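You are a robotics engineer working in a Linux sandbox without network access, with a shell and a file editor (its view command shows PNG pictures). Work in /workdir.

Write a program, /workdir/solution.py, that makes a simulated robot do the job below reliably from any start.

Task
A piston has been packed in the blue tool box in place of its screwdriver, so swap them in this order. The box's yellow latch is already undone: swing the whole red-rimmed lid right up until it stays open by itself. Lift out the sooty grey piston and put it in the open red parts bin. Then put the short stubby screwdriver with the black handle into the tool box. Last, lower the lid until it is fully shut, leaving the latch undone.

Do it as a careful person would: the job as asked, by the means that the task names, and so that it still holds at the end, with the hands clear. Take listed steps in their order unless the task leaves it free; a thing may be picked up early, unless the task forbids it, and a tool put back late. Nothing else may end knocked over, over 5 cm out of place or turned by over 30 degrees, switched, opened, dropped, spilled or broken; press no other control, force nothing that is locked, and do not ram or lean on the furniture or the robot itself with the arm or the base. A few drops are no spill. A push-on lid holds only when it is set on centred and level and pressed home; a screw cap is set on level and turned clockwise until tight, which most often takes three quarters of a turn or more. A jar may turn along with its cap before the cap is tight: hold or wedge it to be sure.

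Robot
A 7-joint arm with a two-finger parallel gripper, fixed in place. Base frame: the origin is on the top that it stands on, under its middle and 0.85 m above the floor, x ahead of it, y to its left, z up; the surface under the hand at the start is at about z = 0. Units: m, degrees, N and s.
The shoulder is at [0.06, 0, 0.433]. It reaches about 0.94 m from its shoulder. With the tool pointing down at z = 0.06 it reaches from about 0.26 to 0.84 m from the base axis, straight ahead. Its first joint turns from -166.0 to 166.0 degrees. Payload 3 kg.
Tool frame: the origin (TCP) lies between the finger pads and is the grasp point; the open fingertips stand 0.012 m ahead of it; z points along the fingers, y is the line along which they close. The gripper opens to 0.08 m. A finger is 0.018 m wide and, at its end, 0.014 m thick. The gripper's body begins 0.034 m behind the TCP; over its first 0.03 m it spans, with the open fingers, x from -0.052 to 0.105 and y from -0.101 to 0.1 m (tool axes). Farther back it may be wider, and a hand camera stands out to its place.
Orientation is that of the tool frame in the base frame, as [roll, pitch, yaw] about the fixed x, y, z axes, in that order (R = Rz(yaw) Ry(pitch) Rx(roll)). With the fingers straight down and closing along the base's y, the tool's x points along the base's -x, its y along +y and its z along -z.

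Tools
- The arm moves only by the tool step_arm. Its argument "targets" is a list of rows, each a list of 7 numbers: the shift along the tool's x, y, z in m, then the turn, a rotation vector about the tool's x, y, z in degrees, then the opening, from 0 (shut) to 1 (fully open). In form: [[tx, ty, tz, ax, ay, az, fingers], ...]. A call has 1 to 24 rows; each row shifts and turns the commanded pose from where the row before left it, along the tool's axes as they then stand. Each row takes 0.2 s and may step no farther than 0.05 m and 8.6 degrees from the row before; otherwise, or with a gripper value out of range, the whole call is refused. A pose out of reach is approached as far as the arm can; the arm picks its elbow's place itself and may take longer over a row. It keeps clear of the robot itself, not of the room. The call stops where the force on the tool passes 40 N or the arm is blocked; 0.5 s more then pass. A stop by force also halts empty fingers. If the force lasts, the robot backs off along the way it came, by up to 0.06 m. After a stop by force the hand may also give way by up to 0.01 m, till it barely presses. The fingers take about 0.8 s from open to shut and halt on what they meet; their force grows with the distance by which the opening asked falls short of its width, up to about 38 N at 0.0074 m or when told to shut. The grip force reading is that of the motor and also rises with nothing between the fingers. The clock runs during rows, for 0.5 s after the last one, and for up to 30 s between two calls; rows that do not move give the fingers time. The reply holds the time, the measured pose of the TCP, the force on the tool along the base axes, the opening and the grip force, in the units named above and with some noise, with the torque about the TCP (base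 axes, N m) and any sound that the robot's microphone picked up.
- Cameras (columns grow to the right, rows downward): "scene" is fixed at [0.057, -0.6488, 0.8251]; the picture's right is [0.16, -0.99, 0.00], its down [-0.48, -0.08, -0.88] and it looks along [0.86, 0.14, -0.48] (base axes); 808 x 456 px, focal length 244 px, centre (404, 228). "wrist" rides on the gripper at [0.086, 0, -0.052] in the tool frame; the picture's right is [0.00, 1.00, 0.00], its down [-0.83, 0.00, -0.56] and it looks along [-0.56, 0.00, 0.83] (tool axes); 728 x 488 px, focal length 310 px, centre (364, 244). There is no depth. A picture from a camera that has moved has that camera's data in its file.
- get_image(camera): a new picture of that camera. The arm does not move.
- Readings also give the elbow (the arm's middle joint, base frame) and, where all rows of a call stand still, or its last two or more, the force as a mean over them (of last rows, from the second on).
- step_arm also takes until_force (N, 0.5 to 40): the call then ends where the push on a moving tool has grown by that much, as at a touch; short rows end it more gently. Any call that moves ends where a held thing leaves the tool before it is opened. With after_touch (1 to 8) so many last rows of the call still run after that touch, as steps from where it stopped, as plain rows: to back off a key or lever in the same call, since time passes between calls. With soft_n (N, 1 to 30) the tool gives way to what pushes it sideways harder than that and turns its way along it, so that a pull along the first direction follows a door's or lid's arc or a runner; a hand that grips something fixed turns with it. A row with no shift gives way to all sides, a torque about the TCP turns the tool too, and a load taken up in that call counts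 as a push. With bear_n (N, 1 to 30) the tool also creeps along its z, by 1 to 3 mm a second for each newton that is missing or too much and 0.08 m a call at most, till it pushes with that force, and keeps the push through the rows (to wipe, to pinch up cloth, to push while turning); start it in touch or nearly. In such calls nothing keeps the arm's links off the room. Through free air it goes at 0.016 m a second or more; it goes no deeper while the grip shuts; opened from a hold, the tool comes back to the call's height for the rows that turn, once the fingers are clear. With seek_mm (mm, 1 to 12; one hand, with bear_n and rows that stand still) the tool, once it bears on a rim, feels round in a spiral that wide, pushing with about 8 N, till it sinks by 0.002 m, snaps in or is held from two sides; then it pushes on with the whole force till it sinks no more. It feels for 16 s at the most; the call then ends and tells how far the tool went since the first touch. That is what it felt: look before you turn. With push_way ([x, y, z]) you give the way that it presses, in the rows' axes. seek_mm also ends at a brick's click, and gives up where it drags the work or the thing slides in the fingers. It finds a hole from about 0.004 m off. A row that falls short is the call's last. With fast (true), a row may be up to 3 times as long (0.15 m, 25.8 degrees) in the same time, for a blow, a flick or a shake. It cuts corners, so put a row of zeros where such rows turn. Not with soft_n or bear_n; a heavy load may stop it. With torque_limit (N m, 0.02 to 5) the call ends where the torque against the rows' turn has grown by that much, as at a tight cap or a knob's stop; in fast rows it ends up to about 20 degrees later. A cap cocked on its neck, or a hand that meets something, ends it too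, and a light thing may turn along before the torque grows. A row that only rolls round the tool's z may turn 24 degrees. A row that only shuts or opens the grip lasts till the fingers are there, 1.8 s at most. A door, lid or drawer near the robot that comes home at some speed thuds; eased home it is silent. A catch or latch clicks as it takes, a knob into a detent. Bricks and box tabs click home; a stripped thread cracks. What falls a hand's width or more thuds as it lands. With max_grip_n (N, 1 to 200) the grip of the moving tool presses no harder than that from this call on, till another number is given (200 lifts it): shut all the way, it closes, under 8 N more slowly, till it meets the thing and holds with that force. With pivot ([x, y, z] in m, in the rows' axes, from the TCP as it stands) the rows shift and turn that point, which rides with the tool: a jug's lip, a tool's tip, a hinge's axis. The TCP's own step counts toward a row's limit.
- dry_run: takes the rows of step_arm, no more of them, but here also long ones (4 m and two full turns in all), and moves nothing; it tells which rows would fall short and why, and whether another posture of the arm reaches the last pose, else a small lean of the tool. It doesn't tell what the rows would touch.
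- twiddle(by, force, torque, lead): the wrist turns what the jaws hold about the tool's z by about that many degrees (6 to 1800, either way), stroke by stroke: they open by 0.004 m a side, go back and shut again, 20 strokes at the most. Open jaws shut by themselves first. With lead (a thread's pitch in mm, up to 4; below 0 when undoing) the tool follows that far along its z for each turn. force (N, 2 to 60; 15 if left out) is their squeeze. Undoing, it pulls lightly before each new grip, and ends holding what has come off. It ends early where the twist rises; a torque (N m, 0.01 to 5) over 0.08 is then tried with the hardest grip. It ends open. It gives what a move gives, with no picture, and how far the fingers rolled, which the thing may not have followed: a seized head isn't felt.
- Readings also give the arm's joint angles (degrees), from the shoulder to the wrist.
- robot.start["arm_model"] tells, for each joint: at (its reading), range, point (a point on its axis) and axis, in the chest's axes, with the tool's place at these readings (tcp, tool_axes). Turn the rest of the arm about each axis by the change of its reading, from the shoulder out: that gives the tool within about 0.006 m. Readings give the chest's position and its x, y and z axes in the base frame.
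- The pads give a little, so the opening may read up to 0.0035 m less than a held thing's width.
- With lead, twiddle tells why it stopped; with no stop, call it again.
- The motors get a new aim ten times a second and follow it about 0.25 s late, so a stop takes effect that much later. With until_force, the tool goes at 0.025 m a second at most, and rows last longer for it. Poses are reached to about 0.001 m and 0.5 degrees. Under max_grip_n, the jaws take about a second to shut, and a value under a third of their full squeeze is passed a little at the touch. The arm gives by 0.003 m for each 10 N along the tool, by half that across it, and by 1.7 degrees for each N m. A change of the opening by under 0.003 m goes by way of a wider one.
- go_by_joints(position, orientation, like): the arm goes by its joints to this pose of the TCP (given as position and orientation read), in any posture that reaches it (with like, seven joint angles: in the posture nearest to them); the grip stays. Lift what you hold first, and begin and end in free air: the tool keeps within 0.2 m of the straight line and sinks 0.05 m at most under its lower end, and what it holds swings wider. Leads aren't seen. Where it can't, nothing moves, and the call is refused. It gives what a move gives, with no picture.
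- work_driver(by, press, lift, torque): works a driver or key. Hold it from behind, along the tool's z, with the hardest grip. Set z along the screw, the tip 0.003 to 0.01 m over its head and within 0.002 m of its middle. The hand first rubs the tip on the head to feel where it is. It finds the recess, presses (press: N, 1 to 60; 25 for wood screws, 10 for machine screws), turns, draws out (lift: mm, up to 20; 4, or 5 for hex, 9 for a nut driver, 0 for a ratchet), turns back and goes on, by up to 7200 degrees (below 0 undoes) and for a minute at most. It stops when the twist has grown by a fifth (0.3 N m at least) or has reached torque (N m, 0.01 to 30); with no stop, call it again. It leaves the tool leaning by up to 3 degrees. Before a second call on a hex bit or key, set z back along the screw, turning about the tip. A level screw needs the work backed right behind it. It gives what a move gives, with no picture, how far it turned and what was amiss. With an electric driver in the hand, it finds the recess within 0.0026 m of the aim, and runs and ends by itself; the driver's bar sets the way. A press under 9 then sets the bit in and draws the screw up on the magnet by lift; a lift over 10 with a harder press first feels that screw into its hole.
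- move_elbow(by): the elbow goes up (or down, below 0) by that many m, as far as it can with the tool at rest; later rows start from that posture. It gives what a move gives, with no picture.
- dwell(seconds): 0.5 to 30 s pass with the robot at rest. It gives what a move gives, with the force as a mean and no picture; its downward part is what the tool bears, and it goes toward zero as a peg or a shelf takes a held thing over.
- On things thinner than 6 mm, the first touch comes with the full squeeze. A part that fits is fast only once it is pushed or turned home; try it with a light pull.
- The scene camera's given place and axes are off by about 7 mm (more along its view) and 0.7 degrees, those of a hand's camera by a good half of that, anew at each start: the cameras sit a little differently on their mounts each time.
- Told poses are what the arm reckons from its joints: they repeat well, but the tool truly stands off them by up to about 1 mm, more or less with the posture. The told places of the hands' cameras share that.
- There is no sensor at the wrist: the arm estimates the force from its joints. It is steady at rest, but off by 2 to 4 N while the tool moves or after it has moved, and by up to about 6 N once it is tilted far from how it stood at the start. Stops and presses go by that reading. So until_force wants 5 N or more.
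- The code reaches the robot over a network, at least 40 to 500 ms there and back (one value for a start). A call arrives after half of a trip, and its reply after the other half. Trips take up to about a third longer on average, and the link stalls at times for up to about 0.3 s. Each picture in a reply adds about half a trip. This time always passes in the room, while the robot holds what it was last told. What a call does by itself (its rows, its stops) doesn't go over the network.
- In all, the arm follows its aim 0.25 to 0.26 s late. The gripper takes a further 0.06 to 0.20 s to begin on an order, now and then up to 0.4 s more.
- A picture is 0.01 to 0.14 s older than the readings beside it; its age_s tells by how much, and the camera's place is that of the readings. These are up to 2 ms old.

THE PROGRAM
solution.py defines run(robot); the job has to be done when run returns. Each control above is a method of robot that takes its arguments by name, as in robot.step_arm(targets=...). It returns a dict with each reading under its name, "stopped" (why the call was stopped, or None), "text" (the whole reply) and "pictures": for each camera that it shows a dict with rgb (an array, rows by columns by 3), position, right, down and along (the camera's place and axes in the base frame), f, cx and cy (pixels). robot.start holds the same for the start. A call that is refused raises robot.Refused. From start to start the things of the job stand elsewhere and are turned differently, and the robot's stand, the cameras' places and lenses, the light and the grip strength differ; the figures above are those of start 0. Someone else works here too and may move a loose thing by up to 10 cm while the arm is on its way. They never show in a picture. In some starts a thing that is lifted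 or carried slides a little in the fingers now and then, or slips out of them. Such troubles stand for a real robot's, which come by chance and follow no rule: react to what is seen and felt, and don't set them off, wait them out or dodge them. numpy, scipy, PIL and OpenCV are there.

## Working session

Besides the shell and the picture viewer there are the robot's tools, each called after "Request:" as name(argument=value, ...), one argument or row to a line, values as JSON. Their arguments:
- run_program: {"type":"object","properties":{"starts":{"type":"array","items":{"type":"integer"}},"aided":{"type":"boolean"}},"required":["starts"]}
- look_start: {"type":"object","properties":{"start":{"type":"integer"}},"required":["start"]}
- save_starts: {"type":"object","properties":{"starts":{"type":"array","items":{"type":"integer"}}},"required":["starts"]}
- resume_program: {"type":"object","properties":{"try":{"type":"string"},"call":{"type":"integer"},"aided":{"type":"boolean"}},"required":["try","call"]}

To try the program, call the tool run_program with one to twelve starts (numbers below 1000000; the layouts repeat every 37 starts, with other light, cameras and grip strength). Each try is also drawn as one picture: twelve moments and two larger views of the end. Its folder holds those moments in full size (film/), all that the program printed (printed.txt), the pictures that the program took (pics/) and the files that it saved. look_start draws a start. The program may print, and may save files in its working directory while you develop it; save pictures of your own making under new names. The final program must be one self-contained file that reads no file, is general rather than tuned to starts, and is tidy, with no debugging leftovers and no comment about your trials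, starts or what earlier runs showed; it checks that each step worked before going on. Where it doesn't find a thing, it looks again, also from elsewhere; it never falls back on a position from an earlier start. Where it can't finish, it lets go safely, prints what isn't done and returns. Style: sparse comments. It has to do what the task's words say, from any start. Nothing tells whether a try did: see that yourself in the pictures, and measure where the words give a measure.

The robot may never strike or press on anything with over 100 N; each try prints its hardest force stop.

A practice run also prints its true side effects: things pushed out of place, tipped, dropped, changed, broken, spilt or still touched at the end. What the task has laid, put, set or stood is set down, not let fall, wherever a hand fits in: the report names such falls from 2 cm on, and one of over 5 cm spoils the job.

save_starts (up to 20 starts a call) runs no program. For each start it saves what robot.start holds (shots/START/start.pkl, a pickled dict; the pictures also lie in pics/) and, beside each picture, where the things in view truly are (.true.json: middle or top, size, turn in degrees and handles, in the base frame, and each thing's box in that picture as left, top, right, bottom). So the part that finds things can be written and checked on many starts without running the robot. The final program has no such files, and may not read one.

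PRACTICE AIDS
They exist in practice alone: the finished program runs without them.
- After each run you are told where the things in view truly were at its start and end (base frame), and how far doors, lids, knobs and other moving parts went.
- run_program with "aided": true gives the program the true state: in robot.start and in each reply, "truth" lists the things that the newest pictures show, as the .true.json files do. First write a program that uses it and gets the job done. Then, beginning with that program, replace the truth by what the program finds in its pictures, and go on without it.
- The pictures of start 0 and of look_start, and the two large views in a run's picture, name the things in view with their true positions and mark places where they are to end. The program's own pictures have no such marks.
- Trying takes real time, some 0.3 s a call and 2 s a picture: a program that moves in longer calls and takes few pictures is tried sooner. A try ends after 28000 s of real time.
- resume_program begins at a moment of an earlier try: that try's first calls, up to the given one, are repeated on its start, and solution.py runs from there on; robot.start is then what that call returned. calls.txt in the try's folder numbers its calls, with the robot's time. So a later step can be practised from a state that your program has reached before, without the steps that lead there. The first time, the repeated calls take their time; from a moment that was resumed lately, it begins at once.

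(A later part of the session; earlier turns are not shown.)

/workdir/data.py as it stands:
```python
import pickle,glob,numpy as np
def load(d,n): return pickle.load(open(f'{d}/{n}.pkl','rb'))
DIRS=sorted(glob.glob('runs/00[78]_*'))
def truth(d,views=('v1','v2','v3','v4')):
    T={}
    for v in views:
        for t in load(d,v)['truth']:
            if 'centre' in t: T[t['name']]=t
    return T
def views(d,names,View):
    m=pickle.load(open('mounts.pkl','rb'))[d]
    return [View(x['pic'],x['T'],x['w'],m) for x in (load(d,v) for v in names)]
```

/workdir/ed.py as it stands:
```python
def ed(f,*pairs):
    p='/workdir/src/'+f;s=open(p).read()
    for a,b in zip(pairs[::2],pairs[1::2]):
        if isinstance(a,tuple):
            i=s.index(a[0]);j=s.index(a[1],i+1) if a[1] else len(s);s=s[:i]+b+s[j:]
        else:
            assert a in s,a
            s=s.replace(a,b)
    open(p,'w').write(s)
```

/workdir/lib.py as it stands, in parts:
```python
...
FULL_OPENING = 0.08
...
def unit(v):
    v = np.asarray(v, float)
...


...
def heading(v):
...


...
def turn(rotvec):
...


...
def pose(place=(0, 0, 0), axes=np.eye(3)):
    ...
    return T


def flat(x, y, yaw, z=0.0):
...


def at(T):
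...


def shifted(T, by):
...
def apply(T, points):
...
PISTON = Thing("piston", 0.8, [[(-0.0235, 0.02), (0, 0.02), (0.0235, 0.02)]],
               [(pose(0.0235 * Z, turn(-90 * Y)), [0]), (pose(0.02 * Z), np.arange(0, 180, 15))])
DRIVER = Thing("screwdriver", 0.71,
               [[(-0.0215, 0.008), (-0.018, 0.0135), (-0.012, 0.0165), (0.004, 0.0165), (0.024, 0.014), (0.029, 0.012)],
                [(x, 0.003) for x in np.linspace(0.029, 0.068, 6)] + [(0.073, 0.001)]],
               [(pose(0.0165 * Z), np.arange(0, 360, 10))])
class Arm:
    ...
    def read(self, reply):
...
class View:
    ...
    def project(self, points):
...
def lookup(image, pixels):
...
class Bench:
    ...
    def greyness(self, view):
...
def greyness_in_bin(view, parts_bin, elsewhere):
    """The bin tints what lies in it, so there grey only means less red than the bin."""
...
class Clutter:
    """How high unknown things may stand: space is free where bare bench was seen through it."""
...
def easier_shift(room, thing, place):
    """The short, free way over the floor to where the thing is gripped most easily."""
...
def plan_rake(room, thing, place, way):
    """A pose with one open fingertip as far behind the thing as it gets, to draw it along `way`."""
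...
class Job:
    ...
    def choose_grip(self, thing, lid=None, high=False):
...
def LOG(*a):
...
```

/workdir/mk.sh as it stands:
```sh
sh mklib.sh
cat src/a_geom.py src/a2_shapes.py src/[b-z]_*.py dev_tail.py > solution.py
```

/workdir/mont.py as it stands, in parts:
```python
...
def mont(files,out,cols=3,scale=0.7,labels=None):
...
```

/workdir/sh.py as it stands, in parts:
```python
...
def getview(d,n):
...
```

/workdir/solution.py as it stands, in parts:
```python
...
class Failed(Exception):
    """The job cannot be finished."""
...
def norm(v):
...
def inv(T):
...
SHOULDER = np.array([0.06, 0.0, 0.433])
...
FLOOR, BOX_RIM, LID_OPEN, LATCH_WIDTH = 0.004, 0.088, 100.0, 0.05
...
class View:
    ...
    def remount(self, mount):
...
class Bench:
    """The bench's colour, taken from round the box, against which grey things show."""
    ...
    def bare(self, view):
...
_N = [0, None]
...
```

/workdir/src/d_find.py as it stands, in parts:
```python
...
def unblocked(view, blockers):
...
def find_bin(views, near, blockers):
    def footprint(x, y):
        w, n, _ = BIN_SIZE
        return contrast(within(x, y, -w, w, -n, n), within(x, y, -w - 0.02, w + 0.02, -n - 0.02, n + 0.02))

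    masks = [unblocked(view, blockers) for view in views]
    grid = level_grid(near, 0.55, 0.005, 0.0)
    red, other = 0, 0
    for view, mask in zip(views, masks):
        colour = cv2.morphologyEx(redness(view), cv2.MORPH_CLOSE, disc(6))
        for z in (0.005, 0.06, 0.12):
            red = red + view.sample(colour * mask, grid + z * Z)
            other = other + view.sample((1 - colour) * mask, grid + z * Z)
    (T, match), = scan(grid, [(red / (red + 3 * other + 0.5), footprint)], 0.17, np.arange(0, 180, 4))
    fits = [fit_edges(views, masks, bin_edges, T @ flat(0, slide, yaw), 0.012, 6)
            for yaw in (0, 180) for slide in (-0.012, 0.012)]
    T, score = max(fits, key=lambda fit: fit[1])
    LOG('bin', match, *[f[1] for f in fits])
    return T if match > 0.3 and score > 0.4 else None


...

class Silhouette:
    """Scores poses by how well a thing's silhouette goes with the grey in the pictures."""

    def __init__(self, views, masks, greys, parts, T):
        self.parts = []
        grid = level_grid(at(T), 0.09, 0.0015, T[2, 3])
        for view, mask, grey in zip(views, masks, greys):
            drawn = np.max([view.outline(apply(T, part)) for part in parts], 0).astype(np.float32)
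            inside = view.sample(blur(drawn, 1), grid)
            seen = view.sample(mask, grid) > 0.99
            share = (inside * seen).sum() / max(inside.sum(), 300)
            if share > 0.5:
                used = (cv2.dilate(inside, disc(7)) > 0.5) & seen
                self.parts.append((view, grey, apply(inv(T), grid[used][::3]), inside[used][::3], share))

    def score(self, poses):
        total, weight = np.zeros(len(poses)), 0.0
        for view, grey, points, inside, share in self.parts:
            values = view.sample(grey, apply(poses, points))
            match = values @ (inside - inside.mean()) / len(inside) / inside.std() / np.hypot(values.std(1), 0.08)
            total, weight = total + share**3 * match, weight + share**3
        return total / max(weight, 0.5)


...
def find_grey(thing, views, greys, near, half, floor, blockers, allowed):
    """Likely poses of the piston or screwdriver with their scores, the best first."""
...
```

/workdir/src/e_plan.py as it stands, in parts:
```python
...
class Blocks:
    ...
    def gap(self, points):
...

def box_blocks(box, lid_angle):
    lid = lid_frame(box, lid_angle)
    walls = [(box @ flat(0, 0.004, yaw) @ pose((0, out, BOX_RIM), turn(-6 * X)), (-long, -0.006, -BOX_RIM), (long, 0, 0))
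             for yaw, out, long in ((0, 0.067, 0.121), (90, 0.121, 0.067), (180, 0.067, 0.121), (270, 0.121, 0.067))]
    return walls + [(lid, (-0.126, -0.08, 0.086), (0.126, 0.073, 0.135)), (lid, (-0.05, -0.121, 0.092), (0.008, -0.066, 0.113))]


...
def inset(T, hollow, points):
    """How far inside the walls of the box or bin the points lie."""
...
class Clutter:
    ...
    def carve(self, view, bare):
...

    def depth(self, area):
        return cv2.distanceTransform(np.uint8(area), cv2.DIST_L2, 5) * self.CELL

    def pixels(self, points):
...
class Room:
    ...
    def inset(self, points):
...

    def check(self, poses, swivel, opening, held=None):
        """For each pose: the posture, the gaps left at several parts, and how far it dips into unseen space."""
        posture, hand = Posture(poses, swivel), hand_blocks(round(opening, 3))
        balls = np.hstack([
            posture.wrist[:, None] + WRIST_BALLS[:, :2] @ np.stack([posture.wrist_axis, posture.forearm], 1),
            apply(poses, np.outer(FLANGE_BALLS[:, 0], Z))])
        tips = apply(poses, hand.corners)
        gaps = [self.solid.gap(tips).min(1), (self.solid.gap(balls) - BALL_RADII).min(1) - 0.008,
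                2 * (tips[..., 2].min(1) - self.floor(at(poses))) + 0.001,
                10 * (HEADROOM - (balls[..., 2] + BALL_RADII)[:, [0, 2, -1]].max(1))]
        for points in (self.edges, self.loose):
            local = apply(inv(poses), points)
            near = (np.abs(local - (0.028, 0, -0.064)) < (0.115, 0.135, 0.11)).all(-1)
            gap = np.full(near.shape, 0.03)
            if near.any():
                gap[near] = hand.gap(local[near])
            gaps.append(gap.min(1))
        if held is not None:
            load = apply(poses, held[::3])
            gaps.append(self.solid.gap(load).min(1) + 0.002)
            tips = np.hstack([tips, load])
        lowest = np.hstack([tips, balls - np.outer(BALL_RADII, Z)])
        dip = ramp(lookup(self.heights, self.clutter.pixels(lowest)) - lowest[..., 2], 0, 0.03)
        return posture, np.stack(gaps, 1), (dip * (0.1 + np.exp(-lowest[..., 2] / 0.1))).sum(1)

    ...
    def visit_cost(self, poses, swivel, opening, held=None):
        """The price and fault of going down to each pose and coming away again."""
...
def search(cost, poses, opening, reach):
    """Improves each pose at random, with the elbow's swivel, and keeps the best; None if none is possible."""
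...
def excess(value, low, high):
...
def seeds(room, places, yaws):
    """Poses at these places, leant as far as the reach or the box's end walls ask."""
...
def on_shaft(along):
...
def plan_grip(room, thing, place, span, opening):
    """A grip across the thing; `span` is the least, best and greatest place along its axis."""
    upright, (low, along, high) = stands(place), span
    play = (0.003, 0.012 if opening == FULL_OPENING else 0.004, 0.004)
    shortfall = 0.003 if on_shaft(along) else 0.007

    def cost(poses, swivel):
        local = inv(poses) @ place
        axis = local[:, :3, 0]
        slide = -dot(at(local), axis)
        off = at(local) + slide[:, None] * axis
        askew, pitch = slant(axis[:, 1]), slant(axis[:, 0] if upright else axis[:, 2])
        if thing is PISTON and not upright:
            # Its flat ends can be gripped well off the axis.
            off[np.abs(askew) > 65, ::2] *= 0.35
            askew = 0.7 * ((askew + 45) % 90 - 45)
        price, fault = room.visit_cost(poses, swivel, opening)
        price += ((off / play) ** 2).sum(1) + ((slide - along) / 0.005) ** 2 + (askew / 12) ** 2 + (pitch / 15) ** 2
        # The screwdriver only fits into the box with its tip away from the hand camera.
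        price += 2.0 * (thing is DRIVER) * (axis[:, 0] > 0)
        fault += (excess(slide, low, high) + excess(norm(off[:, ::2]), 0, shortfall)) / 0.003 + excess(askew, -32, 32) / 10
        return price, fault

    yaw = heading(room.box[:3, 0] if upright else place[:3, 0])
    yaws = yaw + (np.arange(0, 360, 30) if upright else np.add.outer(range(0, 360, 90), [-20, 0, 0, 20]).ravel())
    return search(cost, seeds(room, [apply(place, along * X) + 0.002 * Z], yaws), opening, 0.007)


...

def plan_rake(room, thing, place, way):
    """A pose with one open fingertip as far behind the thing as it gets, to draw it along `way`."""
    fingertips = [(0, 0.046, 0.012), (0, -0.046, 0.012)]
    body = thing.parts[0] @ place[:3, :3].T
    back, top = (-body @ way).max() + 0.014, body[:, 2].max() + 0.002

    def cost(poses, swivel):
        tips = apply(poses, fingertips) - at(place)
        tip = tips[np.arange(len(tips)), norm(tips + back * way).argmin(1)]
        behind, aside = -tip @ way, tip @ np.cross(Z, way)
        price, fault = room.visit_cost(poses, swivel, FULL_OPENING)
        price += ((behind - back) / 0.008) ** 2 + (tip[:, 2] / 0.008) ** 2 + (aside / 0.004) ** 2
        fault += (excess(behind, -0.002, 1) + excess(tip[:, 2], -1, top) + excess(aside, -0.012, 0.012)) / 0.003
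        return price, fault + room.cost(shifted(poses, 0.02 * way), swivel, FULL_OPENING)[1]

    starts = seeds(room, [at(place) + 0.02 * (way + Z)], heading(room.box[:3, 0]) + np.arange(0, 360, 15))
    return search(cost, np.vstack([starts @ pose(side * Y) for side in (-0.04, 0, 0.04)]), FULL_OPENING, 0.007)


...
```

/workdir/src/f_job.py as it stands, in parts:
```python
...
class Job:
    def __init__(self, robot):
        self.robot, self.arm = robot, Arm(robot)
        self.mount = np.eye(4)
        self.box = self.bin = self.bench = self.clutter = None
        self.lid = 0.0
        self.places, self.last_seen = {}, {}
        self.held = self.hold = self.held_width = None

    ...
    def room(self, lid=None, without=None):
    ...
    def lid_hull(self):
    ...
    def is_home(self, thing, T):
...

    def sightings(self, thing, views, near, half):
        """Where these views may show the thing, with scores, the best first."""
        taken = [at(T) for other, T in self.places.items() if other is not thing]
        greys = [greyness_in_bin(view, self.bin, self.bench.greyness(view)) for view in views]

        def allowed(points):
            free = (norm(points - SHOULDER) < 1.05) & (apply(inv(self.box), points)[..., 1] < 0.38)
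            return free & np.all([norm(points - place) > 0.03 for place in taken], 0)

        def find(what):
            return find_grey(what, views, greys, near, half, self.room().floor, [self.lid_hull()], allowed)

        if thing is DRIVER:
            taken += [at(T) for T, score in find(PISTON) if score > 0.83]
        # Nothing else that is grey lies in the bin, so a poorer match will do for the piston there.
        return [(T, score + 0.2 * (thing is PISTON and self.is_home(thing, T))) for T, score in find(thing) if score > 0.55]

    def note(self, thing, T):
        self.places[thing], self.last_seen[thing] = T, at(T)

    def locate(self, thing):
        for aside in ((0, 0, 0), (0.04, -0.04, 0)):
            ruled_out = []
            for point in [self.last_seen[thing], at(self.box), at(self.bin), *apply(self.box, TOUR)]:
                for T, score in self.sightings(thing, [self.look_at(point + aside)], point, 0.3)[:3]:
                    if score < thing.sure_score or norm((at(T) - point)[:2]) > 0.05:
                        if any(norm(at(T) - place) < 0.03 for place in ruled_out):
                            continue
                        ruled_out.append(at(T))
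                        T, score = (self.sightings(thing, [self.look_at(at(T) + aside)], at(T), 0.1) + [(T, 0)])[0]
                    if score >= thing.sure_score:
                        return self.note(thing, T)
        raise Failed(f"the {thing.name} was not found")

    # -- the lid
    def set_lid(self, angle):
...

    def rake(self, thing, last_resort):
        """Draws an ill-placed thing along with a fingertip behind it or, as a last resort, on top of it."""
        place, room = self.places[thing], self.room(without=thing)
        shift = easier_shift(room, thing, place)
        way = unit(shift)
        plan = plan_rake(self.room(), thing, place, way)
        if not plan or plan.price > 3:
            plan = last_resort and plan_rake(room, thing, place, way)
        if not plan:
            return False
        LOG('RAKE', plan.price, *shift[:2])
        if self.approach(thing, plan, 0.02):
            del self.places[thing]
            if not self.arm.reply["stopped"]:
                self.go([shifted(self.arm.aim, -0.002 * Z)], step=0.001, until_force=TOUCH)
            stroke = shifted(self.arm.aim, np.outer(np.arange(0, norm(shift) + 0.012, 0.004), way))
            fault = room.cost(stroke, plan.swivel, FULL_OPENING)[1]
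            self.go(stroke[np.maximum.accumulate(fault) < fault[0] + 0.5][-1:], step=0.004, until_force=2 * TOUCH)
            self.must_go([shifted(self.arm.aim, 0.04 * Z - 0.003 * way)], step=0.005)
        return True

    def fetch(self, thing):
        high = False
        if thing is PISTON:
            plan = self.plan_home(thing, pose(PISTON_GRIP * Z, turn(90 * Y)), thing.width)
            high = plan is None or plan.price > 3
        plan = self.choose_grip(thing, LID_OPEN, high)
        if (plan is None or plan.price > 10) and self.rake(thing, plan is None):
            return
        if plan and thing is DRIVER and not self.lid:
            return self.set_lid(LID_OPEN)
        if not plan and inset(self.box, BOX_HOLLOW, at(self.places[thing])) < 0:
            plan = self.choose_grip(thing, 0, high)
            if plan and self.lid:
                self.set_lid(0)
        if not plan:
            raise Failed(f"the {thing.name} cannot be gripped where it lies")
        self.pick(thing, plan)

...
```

View /workdir/v/m1.png

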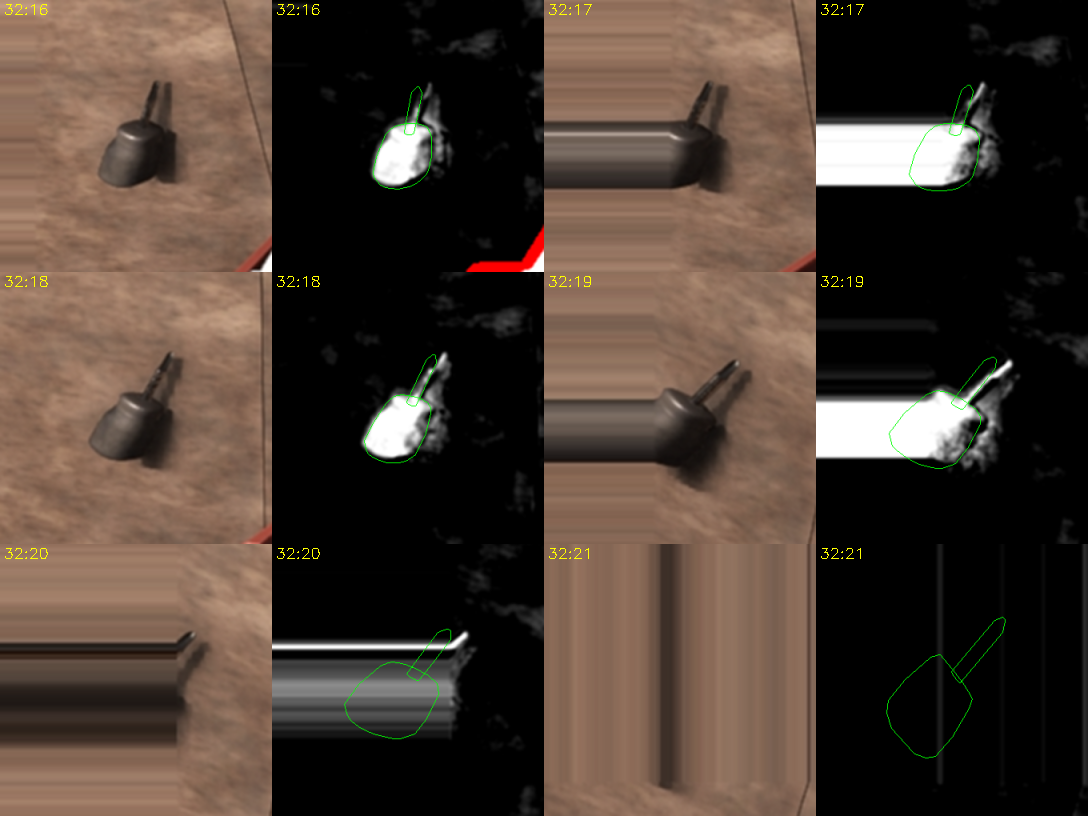

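```bash
cd /workdir && cat > cropp.py <<'E'
import glob,sys
from sh import *
ims=[];lab=[]
for a in sys.argv[1:]:
  d,ns=a.split(':')
  for n in ns.split(','):
    x,v,b=getview('runs/'+d,n)
    t=[t for t in x['truth'] if 'sooty' in t['name']]
    if not t: continue
    c=v.project(np.array(t[0]['centre'])).round().astype(int)
    G=greyness_in_bin(v,x['bin'],b.greyness(v))
    im=x['pic']['rgb'][:,:,::-1].copy();g=np.dstack([G*255]*2+[255-v.clear*255+v.clear*G*255]).astype(np.uint8)
    for I in(im,g):
        ims.append(cv2.resize(cv2.getRectSubPix(I,(100,100),tuple(map(float,c))),None,fx=1.6,fy=1.6,interpolation=cv2.INTER_CUBIC));lab.append(d[-2:]+':'+n)
mont(ims,'v/m1.png',min(8,len(ims)),1,lab)
E
python3 cropp.py 019_start32:16,17,18,19,20,21,22,23
```

```text
(no output)
```

View /workdir/v/m1.png

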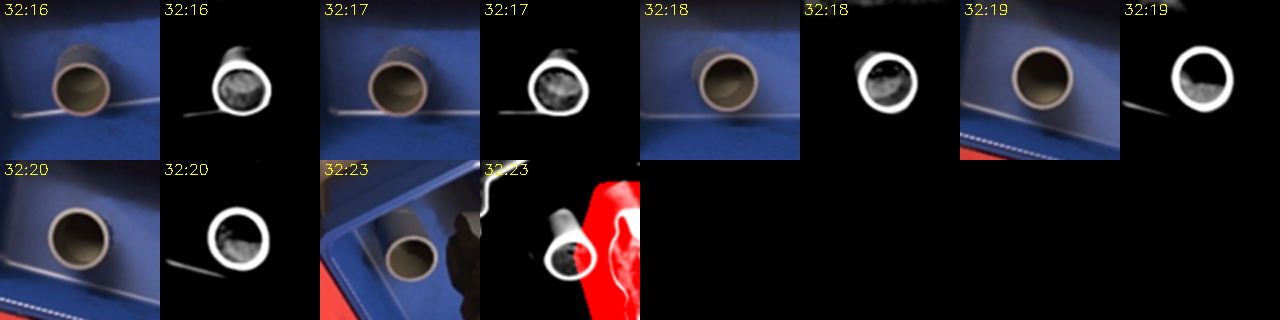

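```bash
cd /workdir && python3 - <<'E'
from ed import ed
ed('d_find.py',
'''class Silhouette:''','''def without_holes(grey, largest):
    _, labels, stats, _ = cv2.connectedComponentsWithStats(np.uint8(grey < 0.7), connectivity=4)
    return np.maximum(grey, (stats[:, cv2.CC_STAT_AREA] < largest)[labels])


class Silhouette:''',
'''    masks = [unblocked(view, blockers) for view in views]
    found = []
''','''    masks = [unblocked(view, blockers) for view in views]
    if thing is PISTON:
        # It is brown inside, which shows when it stands on its crown.
        greys = [without_holes(grey, (0.04 * view.focal / view.eye[2]) ** 2) for view, grey in zip(views, greys)]
    found = []
''')
ed('e_plan.py',
'''    shortfall = 0.003 if on_shaft(along) else 0.007
''','''    shortfall = 0.003 if on_shaft(along) else 0.007
    between_tips = np.outer(np.linspace(-0.5, 0.5, 21), opening * Y) + 0.012 * Z
''',
'''excess(askew, -32, 32) / 10
        return price, fault
''','''excess(askew, -32, 32) / 10
        return price, fault + 9 * (room.solid.gap(apply(poses, between_tips)).min(1) < 0.001)
''')
ed('f_job.py',
'''        # Nothing else that is grey lies in the bin, so a poorer match will do for the piston there.
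        return [(T, score + 0.2 * (thing is PISTON and self.is_home(thing, T))) for T, score in find(thing) if score > 0.55]
''','''        return [(T, score + 0.2 * is_alone(T)) for T, score in find(thing) if score > 0.55]
''',
'''            return find_grey(what, views, greys, near, half, self.room().floor, [self.lid_hull()], allowed)

        if thing is DRIVER:
            taken += [at(T) for T, score in find(PISTON) if score > 0.83]
''','''            return find_grey(what, views, greys, near, half, room.floor, [self.lid_hull()], allowed)

        def is_alone(T):
            """A poorer match will do where nothing else that is grey can lie."""
            was_empty = room.inset(at(T)) > 0 or lookup(self.clutter.heights, self.clutter.pixels(at(T)[None]))[0] == 0
            return (thing is self.missing and was_empty) or (thing is PISTON and self.is_home(thing, T))

        if thing is DRIVER:
            taken += [at(T) for T, score in find(PISTON) if score > 0.83]
        elif thing is self.missing:
            taken += [at(T) for T, score in find(DRIVER) if score > DRIVER.sure_score]
''',
'''        taken = [at(T) for other, T in self.places.items() if other is not thing]
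''','''        room, taken = self.room(), [at(T) for other, T in self.places.items() if other is not thing]
''',
'''                        return self.note(thing, T)
        raise''','''                        return self.note(thing, T)
            self.missing = thing
        raise''',
'''        self.places, self.last_seen = {}, {}
''','''        self.places, self.last_seen, self.missing = {}, {}, None
''')
E
sh mk.sh; cat t_cov.py t_rec.py
```

```text
from t_plan import *
from multiprocessing import Pool
def one(a):
    bx,x,y,yaw=a;B=flat(bx,0,0);j=Job.__new__(Job);j.box=B;j.bin=B@flat(.17,.27,0);j.lid=100.;j.clutter=Clutter(at(B));j.clutter.heights[:]=0
    P=B@flat(x,y,yaw or 0,.004)@PISTON.rests[yaw is not None][0];j.places={PISTON:P}
    p=j.choose_grip(PISTON)
    return '  -  ' if p is None else '%4.1f '%p.price
if __name__=='__main__':
    xs=(-.085,-.06,-.03,0,.03,.06,.085);ys=(-.027,.004,.035)
    with Pool(2) as P:
      for bx in(.45,.55):
        for yaw in(None,0,45,90):
            R=P.map(one,[(bx,x,y,yaw) for y in ys for x in xs]);print(bx,'%4s'%yaw,' | '.join(''.join(R[i*7:i*7+7]) for i in range(3)),flush=True)
import glob,sys,lib,time
from sh import *
from multiprocessing import Pool
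lib.LOG=lambda *a:None
def one(f):
    cv2.setNumThreads(1)
    d,n=f.rsplit('/p',1);n=int(n[:-4]);R=[]
    if d.endswith('013_start30') and n>21 or d.endswith('013_start14') and n>21: return R
    x,v,b=getview(d,n)
    if x['tone'] is None or x['held'] is not None or x['bin'] is None or not x['truth']: return R
    tr={}
    for t in x['truth']:
        if t['name']=='stubby screwdriver': tr[DRIVER]=t['handles'][0],t
        if t['name']=='sooty piston': tr[PISTON]=t['centre'],t
    room=Room(x['box'],x['lid'],x['bin'],Clutter(at(x['box'])),{})
    hover_=v.hand[2,3]<.25
    for th in(DRIVER,PISTON):
        t0=time.process_time()
        F=find_grey(th,[v],b,at(v.hand),.16 if hover_ else .3,room.floor,[apply(lid_frame(x['box'],x['lid']),corners(*LID_SLAB))],lambda p:(norm(p-SHOULDER)<1.05)&(apply(inv(x['box']),p)[...,1]<.38))
        seen=set()
        for T,s in F:
            k='none';e=(0,0)
            for o,(c,t) in tr.items():
                if norm(at(T)[:2]-c[:2])<.03:
                    k=o.name;e=(norm(at(T)[:2]-c[:2])*1000,wrap(heading(T[:3,0])-t['yaw']) if o is DRIVER else 90*((t['tilt']%180<20)!=stands(T)))
            if k in seen: continue
            seen.add(k);R.append((th.name,k,round(float(s),2),d[5:].replace('_start','/')+':%d'%n,round(e[0]),round(e[1]),bool(norm(at(T)[:2]-at(v.hand)[:2])<.09),bool(room.inset(at(T))>0),at(T)[:2].round(2).tolist(),time.process_time()-t0))
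    return R
if __name__=='__main__':
    R=sum(Pool(2).map(one,sorted(sum([glob.glob('runs/%s*/p*.pkl'%a) for a in sys.argv[1:]],[]))),[])
    pickle.dump(R,open('rec.pkl','wb'))
    for k in sorted({r[:2] for r in R}):
        A=sorted([r for r in R if r[:2]==k and (r[6] or k[0]!=k[1])],key=lambda r:r[2]*(1 if k[0]==k[1] else -1))
        print(k,len(A),'median',A[len(A)//2][2],*['%s %s%s'%(r[2],r[3],'in'*r[7])+(str(r[8]) if k[1]=='none' else '')+';' for r in A[:12]])
        if k[0]==k[1]: print('   errors',*[r[2:6] for r in R if r[:2]==k and r[2]>.68 and (r[4]>5 or abs(r[5])>8)])
    print(np.mean([r[-1] for r in R]))
```

```bash
cd /workdir && sed -i 's/F=find_grey(th,\[v\],b,/F=find_grey(th,[v],[greyness_in_bin(v,x["bin"],b.greyness(v))],/' t_rec.py && time python3 t_rec.py 019_start32 019_start31 018_start21 019_start27 | cut -c1-700
```

```text
('piston', 'none') 110 median 0.52 0.74 019/27:15[0.42, 0.17]; 0.73 019/27:9[0.41, 0.16]; 0.69 019/32:28[0.18, 0.16]; 0.68 018/21:8[0.38, 0.17]; 0.68 019/31:12[0.48, 0.18]; 0.67 019/27:19[0.48, 0.18]; 0.65 019/31:17[0.47, 0.15]; 0.65 019/32:8[0.38, 0.18]; 0.64 019/31:16[0.71, -0.03]; 0.64 019/32:40[0.29, 0.14]; 0.63 019/27:14[0.5, 0.15]; 0.63 019/27:16[0.5, 0.15];
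('piston', 'piston') 32 median 0.9 0.73 019/31:21; 0.84 018/21:22in; 0.84 019/27:22in; 0.85 019/31:15in; 0.86 018/21:18in; 0.86 018/21:19in; 0.86 019/31:20; 0.87 018/21:15in; 0.87 019/32:11in; 0.88 018/21:11in; 0.88 018/21:12in; 0.88 019/32:12in;
   errors (0.76, '019/31:19', 17, 0) (0.75, '019/32:38', 6, 0)
('piston', 'screwdriver') 60 median 0.62 0.78 018/21:32in; 0.75 018/21:31in; 0.75 019/31:29in; 0.74 019/31:30in; 0.72 019/27:18; 0.71 019/27:38in; 0.71 019/27:8; 0.7 019/27:11; 0.7 019/27:27; 0.7 019/27:7; 0.7 019/32:36; 0.68 018/21:7;
('screwdriver', 'none') 111 median 0.53 0.64 019/32:42in[0.49, 0.05]; 0.63 019/32:21[0.78, 0.44]; 0.6 019/27:19[0.48, 0.18]; 0.6 019/27:31[0.62, 0.09]; 0.6 019/27:33[0.63, 0.14]; 0.59 018/21:14[0.38, 0.36]; 0.59 019/32:26in[0.48, 0.06]; 0.58 019/32:43[0.15, 0.15]; 0.58 019/32:8[0.38, 0.18]; 0.57 018/21:8[0.38, 0.18]; 0.57 019/27:35[0.63, 0.15]; 0.57 019/31:12[0.47, 0.18];
('screwdriver', 'piston') 47 median 0.65 0.76 019/27:28in; 0.74 019/27:30in; 0.73 019/27:32in; 0.73 019/31:26in; 0.71 018/21:16in; 0.71 018/21:20in; 0.71 018/21:27in; 0.71 019/27:34in; 0.7 018/21:12in; 0.69 018/21:11in; 0.69 018/21:19in; 0.69 018/21:22in;
('screwdriver', 'screwdriver') 32 median 0.76 0.68 019/27:25; 0.68 019/27:31; 0.69 019/31:27; 0.7 019/27:8; 0.71 019/27:7; 0.72 019/27:11; 0.72 019/27:29; 0.72 019/27:35; 0.73 019/27:18; 0.73 019/27:30; 0.73 019/27:33; 0.74 018/21:29;
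   errors (0.73, '019/27:33', 2, -11)
0.8053865962737553
real	1m35.458s
user	2m39.373s
sys	0m26.383s
```

```bash
cd /workdir && cat > t_cov.py <<'E'
import os;os.environ['OMP_NUM_THREADS']=os.environ['OPENBLAS_NUM_THREADS']='1'
from t_plan import *
import sys
from multiprocessing import Pool
def job(a):
    bx,x,y,yaw=a;B=flat(bx,0,0);j=Job.__new__(Job);j.box=B;j.bin=B@flat(.17,.27,0);j.lid=100.;j.clutter=Clutter(at(B));j.clutter.heights[:]=0
    P=B@flat(x,y,yaw or 0,.004)@PISTON.rests[yaw is not None][0];j.places={PISTON:P};return j,P
def one(a):
    j,P=job(a)
    p=j.choose_grip(PISTON);s='  -  ' if p is None else '%4.1f '%p.price
    if p is None or p.price>10:
        room=j.room(without=PISTON);sh=easier_shift(room,PISTON,P)
        r=plan_rake(j.room(),PISTON,P,unit(sh));s+='r%.0f'%r.price if r else 'r-'
        if p is None:
            r=plan_rake(room,PISTON,P,unit(sh));s+='t%.0f'%r.price if r else 't-'
    return '%-12s'%s
if __name__=='__main__':
    xs=(-.086,-.07,-.05,0,.05,.07,.086);ys=(-.028,0,.035)
    with Pool(2) as P:
      for bx in(.45,.55):
        for yaw in eval(sys.argv[1]):
            R=P.map(one,[(bx,x,y,yaw) for y in ys for x in xs],1)
            for i in range(3): print(bx,'%4s %6.3f'%(yaw,ys[i]),''.join(R[i*7:i*7+7]),flush=True)
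E
time python3 t_cov.py '[None]'
```

```text
0.45 None -0.028   -  r29t12 15.3 r13     3.1         0.3         4.3        16.0 r13      -  r14t11 
0.45 None  0.000   -  r19t12 14.4 r13     2.7         0.2         4.8        14.9 r17      -  r12t13 
0.45 None  0.035   -  r29t12 25.2 r20    15.9 r-     16.2 r30    16.6 r-       -  r21t13   -  r24t12 
0.55 None -0.028   -  r17t12 15.4 r13     3.1         0.3         4.1        16.8 r14      -  r14t8  
0.55 None  0.000   -  r16t12 14.5 r13     2.8         0.2         4.2        15.0 r14      -  r15t14 
0.55 None  0.035   -  r30t12 24.7 r20    17.5 r-     16.3 r31    16.7 r22    22.3 r20      -  r24t12 
real	3m22.737s
user	5m31.954s
sys	0m51.472s
```

```bash
cd /workdir && python3 - <<'E'
from ed import ed
ed('f_job.py',
('    def sightings(','    def note('),
'''    def sightings(self, thing, views, near, half):
        """Where these views may show the thing, with scores, the best first."""
        room, other = self.room(), DRIVER if thing is PISTON else PISTON
        greys = [greyness_in_bin(view, self.bin, self.bench.greyness(view)) for view in views]

        def allowed(points):
            free = (norm(points - SHOULDER) < 1.05) & (apply(inv(self.box), points)[..., 1] < 0.38)
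            return free & (other not in self.places or norm(points - at(self.places[other])) > 0.03)

        found, rivals = (find_grey(what, views, greys, near, half, room.floor, [self.lid_hull()], allowed)
                         for what in (thing, other))
        sightings = []
        for T, score in found:
            outdone = other.sure_score + max(0, score - thing.sure_score + 0.03)
            if score > 0.55 and not any(norm(at(T) - at(R)) < 0.03 and match > outdone for R, match in rivals):
                # A poorer match will do where nothing else that is grey can lie.
                was_empty = room.inset(at(T)) > 0 or self.clutter.height(at(T)) == 0
                alone = (thing is self.missing and was_empty) or (thing is PISTON and self.is_home(thing, T))
                sightings.append((T, score + 0.2 * alone))
        return sightings

''')
ed('e_plan.py','''    def depth(self, area):
''','''    def height(self, point):
        return lookup(self.heights, self.pixels(point[None]))[0]

    def depth(self, area):
''')
E
sh mk.sh
cat > mkres.py <<'E'
# usage: mkres.py RUN LOOKN : dev build that takes over the knowledge of an earlier try at that look
import sys,os,zlib,base64
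os.system('sh mk.sh')
from sh import *
d='runs/'+sys.argv[1];N=int(sys.argv[2]);xl,_,b=getview(d,N);C=Clutter(at(xl['box']));drv=[.8,0,0]
for n in range(1,N+1):
    x,v,_=getview(d,n);v.remount(xl['mount']);C.carve(v,b.bare(v))
    for t in x['truth']:
        if 'stubby' in t['name']: drv=t['centre']
open('solution.py','a').write(f'''
def _resume(self):
    import zlib,base64
    self.mount=np.array({xl['mount'].tolist()});self.box=np.array({xl['box'].tolist()});self.bin=np.array({xl['bin'].tolist()});self.lid={float(xl['lid'])}
    self.bench=Bench.__new__(Bench);self.bench.tone={[float(t) for t in b.tone]}
    self.clutter=Clutter(at(self.box));self.clutter.heights=np.frombuffer(zlib.decompress(base64.b64decode({base64.b64encode(zlib.compress(C.heights.tobytes()))})),np.float32).reshape({C.heights.shape}).copy()
    self.last_seen={{PISTON:at(self.box),DRIVER:np.array({drv})}};_N[1]=self
    self.set_lid(LID_OPEN)
Job.open_box=_resume
''')
E
python3 mkres.py 019_start32 12
```

```text
(no output)
```

Request:
resume_program(
  try="019_start32",
  call=52,
  aided=true,
)

```text
start 32: the program ran to its end; ended at 894 s after 245 calls; force stops 0; side effects: none; picture: runs/020_start32/film.png
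truly, at the start (base frame, m): tool box lid middle [0.45, 0.004, 0.096], turned to -0.0 degrees (shut 0.0, open 100.0); stubby screwdriver middle [0.837, 0.111, 0.017], turned -116.0 degrees; lid middle [0.49, 0.51, 0.216], turned 10.0 degrees; measuring jug middle [0.37, 0.3, 0.073], turned 20.0 degrees; bottom right small-parts cabinet drawer middle [0.096, 0.545, 0.449], slid to 0.0 (shut 0.0, open 0.125); degreaser bottle middle [0.17, 0.3, 0.112], turned 20.0 degrees; third right small-parts cabinet drawer middle [0.096, 0.545, 0.522], slid to 0.0 (shut 0.0, open 0.125); new air filter middle [0.35, 0.15, 0.027], turned 4.0 degrees; second right small-parts cabinet drawer middle [0.096, 0.545, 0.595], slid to 0.0 (shut 0.0, open 0.125); clear organiser cover middle [0.451, 0.004, 0.118], turned to -0.0 degrees (shut 0.0, open 85.0); motor oil bottle middle [0.49, 0.51, 0.112], turned 10.0 degrees; kitchen scale tare button middle [0.305, 0.404, 0.019], slid to -0.0 (shut 0.0, open 0.002); new spark plug middle [0.18, 0.16, 0.044], turned 0.0 degrees; open grease tin middle [0.49, 0.16, 0.018], turned 0.0 degrees
truly, at the end (base frame, m): tool box lid middle [0.447, 0.003, 0.096], turned to -0.0 degrees (shut 0.0, open 100.0); sooty piston middle [0.574, 0.254, 0.028], turned 97.0 degrees; parts bin top [0.62, 0.27, 0.004], turned 0.0 degrees; clear organiser cover middle [0.449, 0.003, 0.118], turned to -0.0 degrees (shut 0.0, open 85.0); left red clip middle [0.471, -0.067, 0.104], turned to 0.0 degrees (shut 0.0, open 80.0); yellow latch middle [0.426, -0.094, 0.102], turned to 79.5 degrees (shut 0.0, open 80.0); right red clip middle [0.521, -0.067, 0.104], turned to 0.0 degrees (shut 0.0, open 80.0); blue tool box middle [0.447, -0.001, 0.044], turned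 0.0 degrees; new air filter middle [0.35, 0.15, 0.027], turned 4.0 degrees; open grease tin middle [0.49, 0.16, 0.018], turned 0.0 degrees; measuring jug middle [0.37, 0.3, 0.073], turned 20.0 degrees; new spark plug middle [0.18, 0.16, 0.044], turned 0.0 degrees; parts bin middle [0.62, 0.27, 0.063], turned 0.0 degrees; spark plug stand middle [0.18, 0.16, 0.011], turned 0.0 degrees
truly, parts that move: tool box lid turns from 0 (shut) to 100 (open) degrees: -0 at the start, -0 to 100 on the way, -0 at the end; bottom right small-parts cabinet drawer slides from 0 (shut) to 125 (open) mm: 0 at the start, 0 to 0 on the way, 0 at the end; third right small-parts cabinet drawer slides from 0 (shut) to 125 (open) mm: 0 at the start, 0 to 0 on the way, 0 at the end; second right small-parts cabinet drawer slides from 0 (shut) to 125 (open) mm: 0 at the start, 0 to 0 on the way, 0 at the end; clear organiser cover turns from 0 (shut) to 85 (open) degrees: -0 at the start, -0 to 0.4 on the way, -0 at the end; kitchen scale tare button slides from 0 (shut) to 2 (open) mm: -0 at the start, -0 to -0 on the way, -0 at the end; left red clip turns from 0 (shut) to 80 (open) degrees: -0 at the start, -0 to -0 on the way, 0 at the end; right red clip turns from 0 (shut) to 80 (open) degrees: -0 at the start, -0 to -0 on the way, 0 at the end
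```

```bash
cd /workdir && ls runs | tail -2; d=$(ls -d runs/020*); grep "RAKE\|pick\|gripped\|truth sooty\|lowered\|SETB\|STOP\| box \|search" $d/log.txt | cut -c1-110 | uniq -f1 | head -70
```

```text
019_start35
020_start32
142    truth sooty piston [0.534, -0.003, 0.028] -7.0 0
142 box 0.4474 -0.0024 0.0000 -0.7733 100.0
145    truth sooty piston [0.534, -0.003, 0.028] -7.0 0
149   search 0.7111 0.0000 0.0000 0.5859 0.2518 0.0414 -0.0629 -4.1 19.3
149   search 16.9 2.2 12.3 0.5231 -0.0052 0.0354 97.9 -0.0774 1.6
149   search 17.2 1.9 28.9 0.5301 -0.0159 0.0476 -13.4 19.0 -0.2488
149   search 14.9 0.0000 15.4 0.5495 0.0014 0.0626 88.9 0.1799 10.3
149   search 14.0 0.0000 13.4 0.5522 -0.0017 0.0656 92.4 0.1951 16.6
149 RAKE 14.0 -0.0900 -0.0100
169    truth sooty piston [0.534, -0.003, 0.028] -7.0 0
169 pick piston 0.0005 0.0005 0.0000 0.0000 0.5332 -0.0053 0.0275 -4.2
181 lowered 0.0008 0.0001 0.0002 0.3000 -0.1000 -2.1
196    truth sooty piston [0.534, -0.003, 0.028] -7.0 0
196   search 0.7111 0.0000 0.0000 0.5859 0.2518 0.0414 -0.0629 -4.1 19.3
196   search 17.0 2.2 11.2 0.5238 -0.0048 0.0342 113.8 -3.4 -2.9
196   search 13.2 2.3 25.9 0.5273 -0.0136 0.0455 136.5 7.8 -5.4
196   search 13.8 0.0000 20.4 0.5508 0.0013 0.0643 88.7 0.1146 13.8
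196   search 13.7 0.0000 12.9 0.5523 -0.0036 0.0654 93.1 0.4449 16.5
196 RAKE 13.7 -0.0900 -0.0100
221    truth sooty piston [0.534, -0.003, 0.028] -7.0 0
221 pick piston 0.0000 0.0005 0.0000 0.0000 0.5333 -0.0050 0.0275 1.2
232 lowered -0.0004 0.0000 0.0005 1.4 -0.9000 -1.5
248    truth sooty piston [0.534, -0.003, 0.028] -7.0 0
248   search 0.7111 0.0000 0.0000 0.5859 0.2518 0.0414 -0.0629 -4.1 19.3
248   search 15.1 1.8 11.5 0.5243 -0.0057 0.0394 89.3 -2.0 7.3
248   search 17.3 1.9 35.6 0.5331 -0.0125 0.0484 -0.7382 19.0 -0.2524
248   search 14.9 0.0000 18.2 0.5496 0.0010 0.0630 89.2 -0.1703 10.7
248   search 14.7 0.0000 11.8 0.5527 -0.0060 0.0647 96.4 0.1726 15.7
248 RAKE 14.7 -0.0900 -0.0100
273    truth sooty piston [0.534, -0.003, 0.028] -7.0 0
273 pick piston 0.0005 0.0008 0.0000 0.0000 0.5333 -0.0050 0.0275 1.2
285 lowered 0.0003 -0.0008 -0.0000 -0.7000 -0.8000 -0.4000
301    truth sooty piston [0.534, -0.003, 0.028] -7.0 0
301   search 0.7111 0.0000 0.0000 0.5859 0.2518 0.0414 -0.0629 -4.1 19.3
301   search 12.4 2.0 13.3 0.5260 -0.0061 0.0347 123.2 0.0343 0.0373
301   search 16.8 1.8 0.0000 0.5328 -0.0172 0.0472 -0.8254 19.2 -0.2781
301   search 14.3 0.0000 26.6 0.5506 0.0015 0.0640 88.2 0.1035 13.2
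301   search 14.3 0.0000 15.6 0.5507 -0.0018 0.0640 91.1 0.2247 13.3
301 RAKE 14.3 -0.0900 -0.0100
326    truth sooty piston [0.534, -0.003, 0.028] -7.0 0
326 pick piston 0.0000 0.0008 0.0000 0.0000 0.5329 -0.0052 0.0275 11.7
337 lowered -0.0004 0.0010 -0.0004 -0.3000 1.6 -1.2
353    truth sooty piston [0.534, -0.003, 0.028] -7.0 0
353   search 0.7111 0.0000 0.0000 0.5859 0.2518 0.0414 -0.0629 -4.1 19.3
353   search 17.1 2.1 17.6 0.5237 -0.0051 0.0334 113.0 -1.8 -3.0
353   search 16.2 1.9 0.0000 0.5330 -0.0173 0.0467 -0.7040 18.4 -0.2165
353   search 14.7 0.0000 32.0 0.5498 0.0004 0.0631 89.2 0.1470 11.2
353   search 14.8 0.0000 14.3 0.5496 -0.0015 0.0628 89.6 0.1082 10.7
353 RAKE 14.8 -0.0900 -0.0100
376    truth sooty piston [0.534, -0.003, 0.028] -7.0 0
376 pick piston 0.0002 0.0008 0.0000 0.0000 0.5331 -0.0051 0.0275 -3.0
387 lowered -0.0002 0.0005 -0.0004 0.6000 0.4000 -1.8
403    truth sooty piston [0.534, -0.003, 0.028] -7.0 0
403   search 0.7111 0.0000 0.0000 0.5859 0.2518 0.0414 -0.0629 -4.1 19.3
403   search 15.1 1.8 11.5 0.5243 -0.0056 0.0395 89.3 -1.9 7.3
403   search 16.1 1.9 25.4 0.5326 -0.0173 0.0464 -1.0 17.8 -0.0775
403   search 14.8 0.0000 18.2 0.5496 0.0009 0.0630 89.2 -0.1895 10.7
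403   search 15.2 0.0000 15.6 0.5523 -0.0070 0.0639 97.7 0.6896 13.5
403 RAKE 15.2 -0.0900 -0.0100
426    truth sooty piston [0.534, -0.003, 0.028] -7.0 0
426 pick piston 0.0011 0.0008 0.0000 0.0000 0.5339 -0.0051 0.0275 1.2
437 lowered -0.0008 -0.0004 -0.0005 -1.1 0.1000 -1.5
453    truth sooty piston [0.534, -0.003, 0.028] -7.0 0
453   search 0.7111 0.0000 0.0000 0.5859 0.2518 0.0414 -0.0629 -4.1 19.3
453   search 15.2 1.8 11.5 0.5244 -0.0056 0.0404 89.3 -0.4976 7.3
453   search 12.6 1.8 12.5 0.5161 -0.0053 0.0386 89.2 -0.2051 7.3
453   search 14.7 0.0000 14.9 0.5495 0.0006 0.0627 89.2 0.3547 10.5
453   search 14.4 0.0000 14.9 0.5511 -0.0028 0.0641 92.3 0.1573 13.6
453 RAKE 14.4 -0.0900 -0.0100
478    truth sooty piston [0.534, -0.003, 0.028] -7.0 0
```

```bash
cd /workdir && python3 - <<'E'
from ed import ed
ed('e_plan.py',
'''    between_tips = np.outer(np.linspace(-0.5, 0.5, 21), opening * Y) + 0.012 * Z
''','',
'''fault + 9 * (room.solid.gap(apply(poses, between_tips)).min(1) < 0.001)''',
'''fault + 9 * room.wall_between(*fingertips(poses, opening))''',
'''    def check(self, poses,''','''    def wall_between(self, a, b):
        return self.solid.gap(np.linspace(a, b, 24)).min(0) < 0.001

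    def check(self, poses,''',
'''def box_blocks(''','''def fingertips(poses, opening):
    return apply(poses, [(0, side * (opening / 2 + 0.006), 0.012) for side in (1, -1)]).swapaxes(0, 1)


def box_blocks(''',
('def plan_rake(','    starts = seeds(room, [at(place) + 0.02'),
'''def free_part(room, thing, place, shift):
    """As much of the shift as keeps the thing off the walls and on open bench."""
    path = shifted(place, np.outer(np.linspace(0, 1, 30), shift))
    gaps = room.solid.gap(apply(path, thing.parts[0])).min(1)
    bench = lookup(room.open_bench, room.clutter.pixels(at(path)))
    free = (gaps > min(0, gaps[0] - 0.001)) & (bench > min(0.05, bench[0] - 0.005))
    return shift * np.cumprod(free).mean()


def plan_rake(room, thing, place, way, on_top):
    """A pose with one open fingertip behind the thing, or on top of it, to draw it along `way`."""
    body = thing.parts[0] @ place[:3, :3].T
    back = (-body @ way).max() + 0.014
    nearest, top = (-0.002, body[:, 2].max() + 0.002) if on_top else (back / 2, body[:, 2].max() - 0.006)

    def cost(poses, swivel):
        tips = fingertips(poses, FULL_OPENING) - at(place)
        tip = tips[norm(tips + back * way).argmin(0), np.arange(len(poses))]
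        behind, aside = -tip @ way, tip @ np.cross(Z, way)
        price, fault = room.visit_cost(poses, swivel, FULL_OPENING)
        price += ((behind - back) / 0.008) ** 2 + (tip[:, 2] / 0.008) ** 2 + (aside / 0.004) ** 2
        fault += (excess(behind, nearest, 1) + excess(tip[:, 2], -1, top) + excess(aside, -0.012, 0.012)) / 0.003
        fault += room.cost(shifted(poses, 0.02 * way), swivel, FULL_OPENING)[1]
        return price, fault + 9 * room.wall_between(at(place), at(place) + tip)

''',
'''[at(place) + 0.02 * (way + Z)], heading(room.box[:3, 0]) + np.arange(0, 360, 15))
    return search(cost, np.vstack([starts @ pose(side * Y) for side in (-0.04, 0, 0.04)]), FULL_OPENING, 0.007)''',
'''[at(place) - (0.5 if on_top else 1) * back * way + top * Z], heading(room.box[:3, 0]) + np.arange(0, 360, 15))
    return search(cost, np.vstack([starts @ pose((0, side, -0.012)) for side in (-0.046, 0.046)]), FULL_OPENING, 0.007)''')
ed('f_job.py',
('    def rake(','        LOG(\'RAKE\''),
'''    def choose_rake(self, thing, limit):
        place, room = self.places[thing], self.room(without=thing)
        best = easier_shift(room, thing, place)
        for angle, on_top in ((0, False), (35, False), (-35, False), (60, False), (-60, False), (0, True)):
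            shift = free_part(room, thing, place, turn(angle * Z) @ best)
            plan = norm(shift) > 0.012 and plan_rake(room if on_top else self.room(), thing, place, unit(shift), on_top)
            if plan and plan.price < limit:
                LOG('rakeway', angle, on_top)
                return plan, shift
        return None, None

    def rake(self, thing, plan, shift):
        """Draws an ill-placed thing along with a fingertip."""
        room, way = self.room(without=thing), unit(shift)
''',
'''step=0.005)
        return True

    def fetch''','''step=0.005)

    def fetch''',
'''        if (plan is None or plan.price > 10) and self.rake(thing, plan is None):
            return
''','''        if plan is None or plan.price > 10:
            rake, shift = self.choose_rake(thing, plan.price - 7 if plan else np.inf)
            if rake:
                return self.rake(thing, rake, shift)
''')
E
sh mk.sh; python3 - <<'E'
s=open('/workdir/t_cov.py').read()
i=s.index("        room=j.room(without");k=s.index("    return '%-12s'")
s=s[:i]+'''        import lib;L=[];lib.LOG=lambda *a:L.append(a)
        r,sh=j.choose_rake(PISTON,np.inf);s+='%s%.0f@%d/%.0f'%('rt'[L[-1][2]],r.price,L[-1][1],norm(sh)*100) if r else 'NONE'
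'''+s[k:].replace('-12s','-17s')
s=s.replace("xs=(-.086,-.07,-.05,0,.05,.07,.086)","xs=(-.086,-.05,0,.03,.05,.07,.086)").replace("for bx in(.45,.55)","for bx in eval(sys.argv[2])")
open('/workdir/t_cov.py','w').write(s)
E
time python3 t_cov.py '[None,0,90]' '[.45]'
```

```text
0.45 None -0.028   -  t8@0/9       3.1              0.3              3.1              4.3             15.4 t1@0/7        -  t12@0/9     
0.45 None  0.000   -  t7@0/9       2.7              0.2              3.5              4.8             17.1 t5@0/7        -  t12@0/9     
0.45 None  0.035   -  t11@0/10    15.9 t12@0/6     16.2 t18@0/4     16.9 t17@0/5     16.4 t13@0/6     21.0 t11@0/8       -  t13@0/10    
0.45    0 -0.028   -  t12@0/9      6.0              0.0               -  r9@0/3       6.7               -  t4@0/7        -  t16@0/9     
0.45    0  0.000   -  t9@0/9       5.6              0.2              5.6               -  r8@35/5       -  r5@-60/4      -  t16@0/9     
0.45    0  0.035   -  t21@0/10    12.8 t22@0/6      6.4             11.1 t27@0/5       -  t23@0/6       -  t17@0/8       -  t21@0/10    
0.45   90 -0.028   -  t10@0/9      9.2              0.4              8.1               -  r7@0/5        -  t2@0/7        -  t15@0/9     
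0.45   90  0.000   -  t7@0/9        -  r6@0/5       0.2              8.2               -  r7@0/5        -  t2@0/7        -  t14@0/9     
0.45   90  0.035   -  t19@0/10      -  r8@35/6       -  t23@0/4       -  r16@-35/5     -  t21@0/6       -  t17@0/8       -  t20@0/10    
real	9m16.551s
user	14m27.514s
sys	2m56.238s
```

```bash
cd /workdir && python3 mkres.py 019_start32 12; cat >> solution.py <<'E'
_bring=Job.bring
def _b(self,thing):
    _bring(self,thing); raise Failed('rehearsal over')
Job.bring=_b
E
```

```text
(no output)
```

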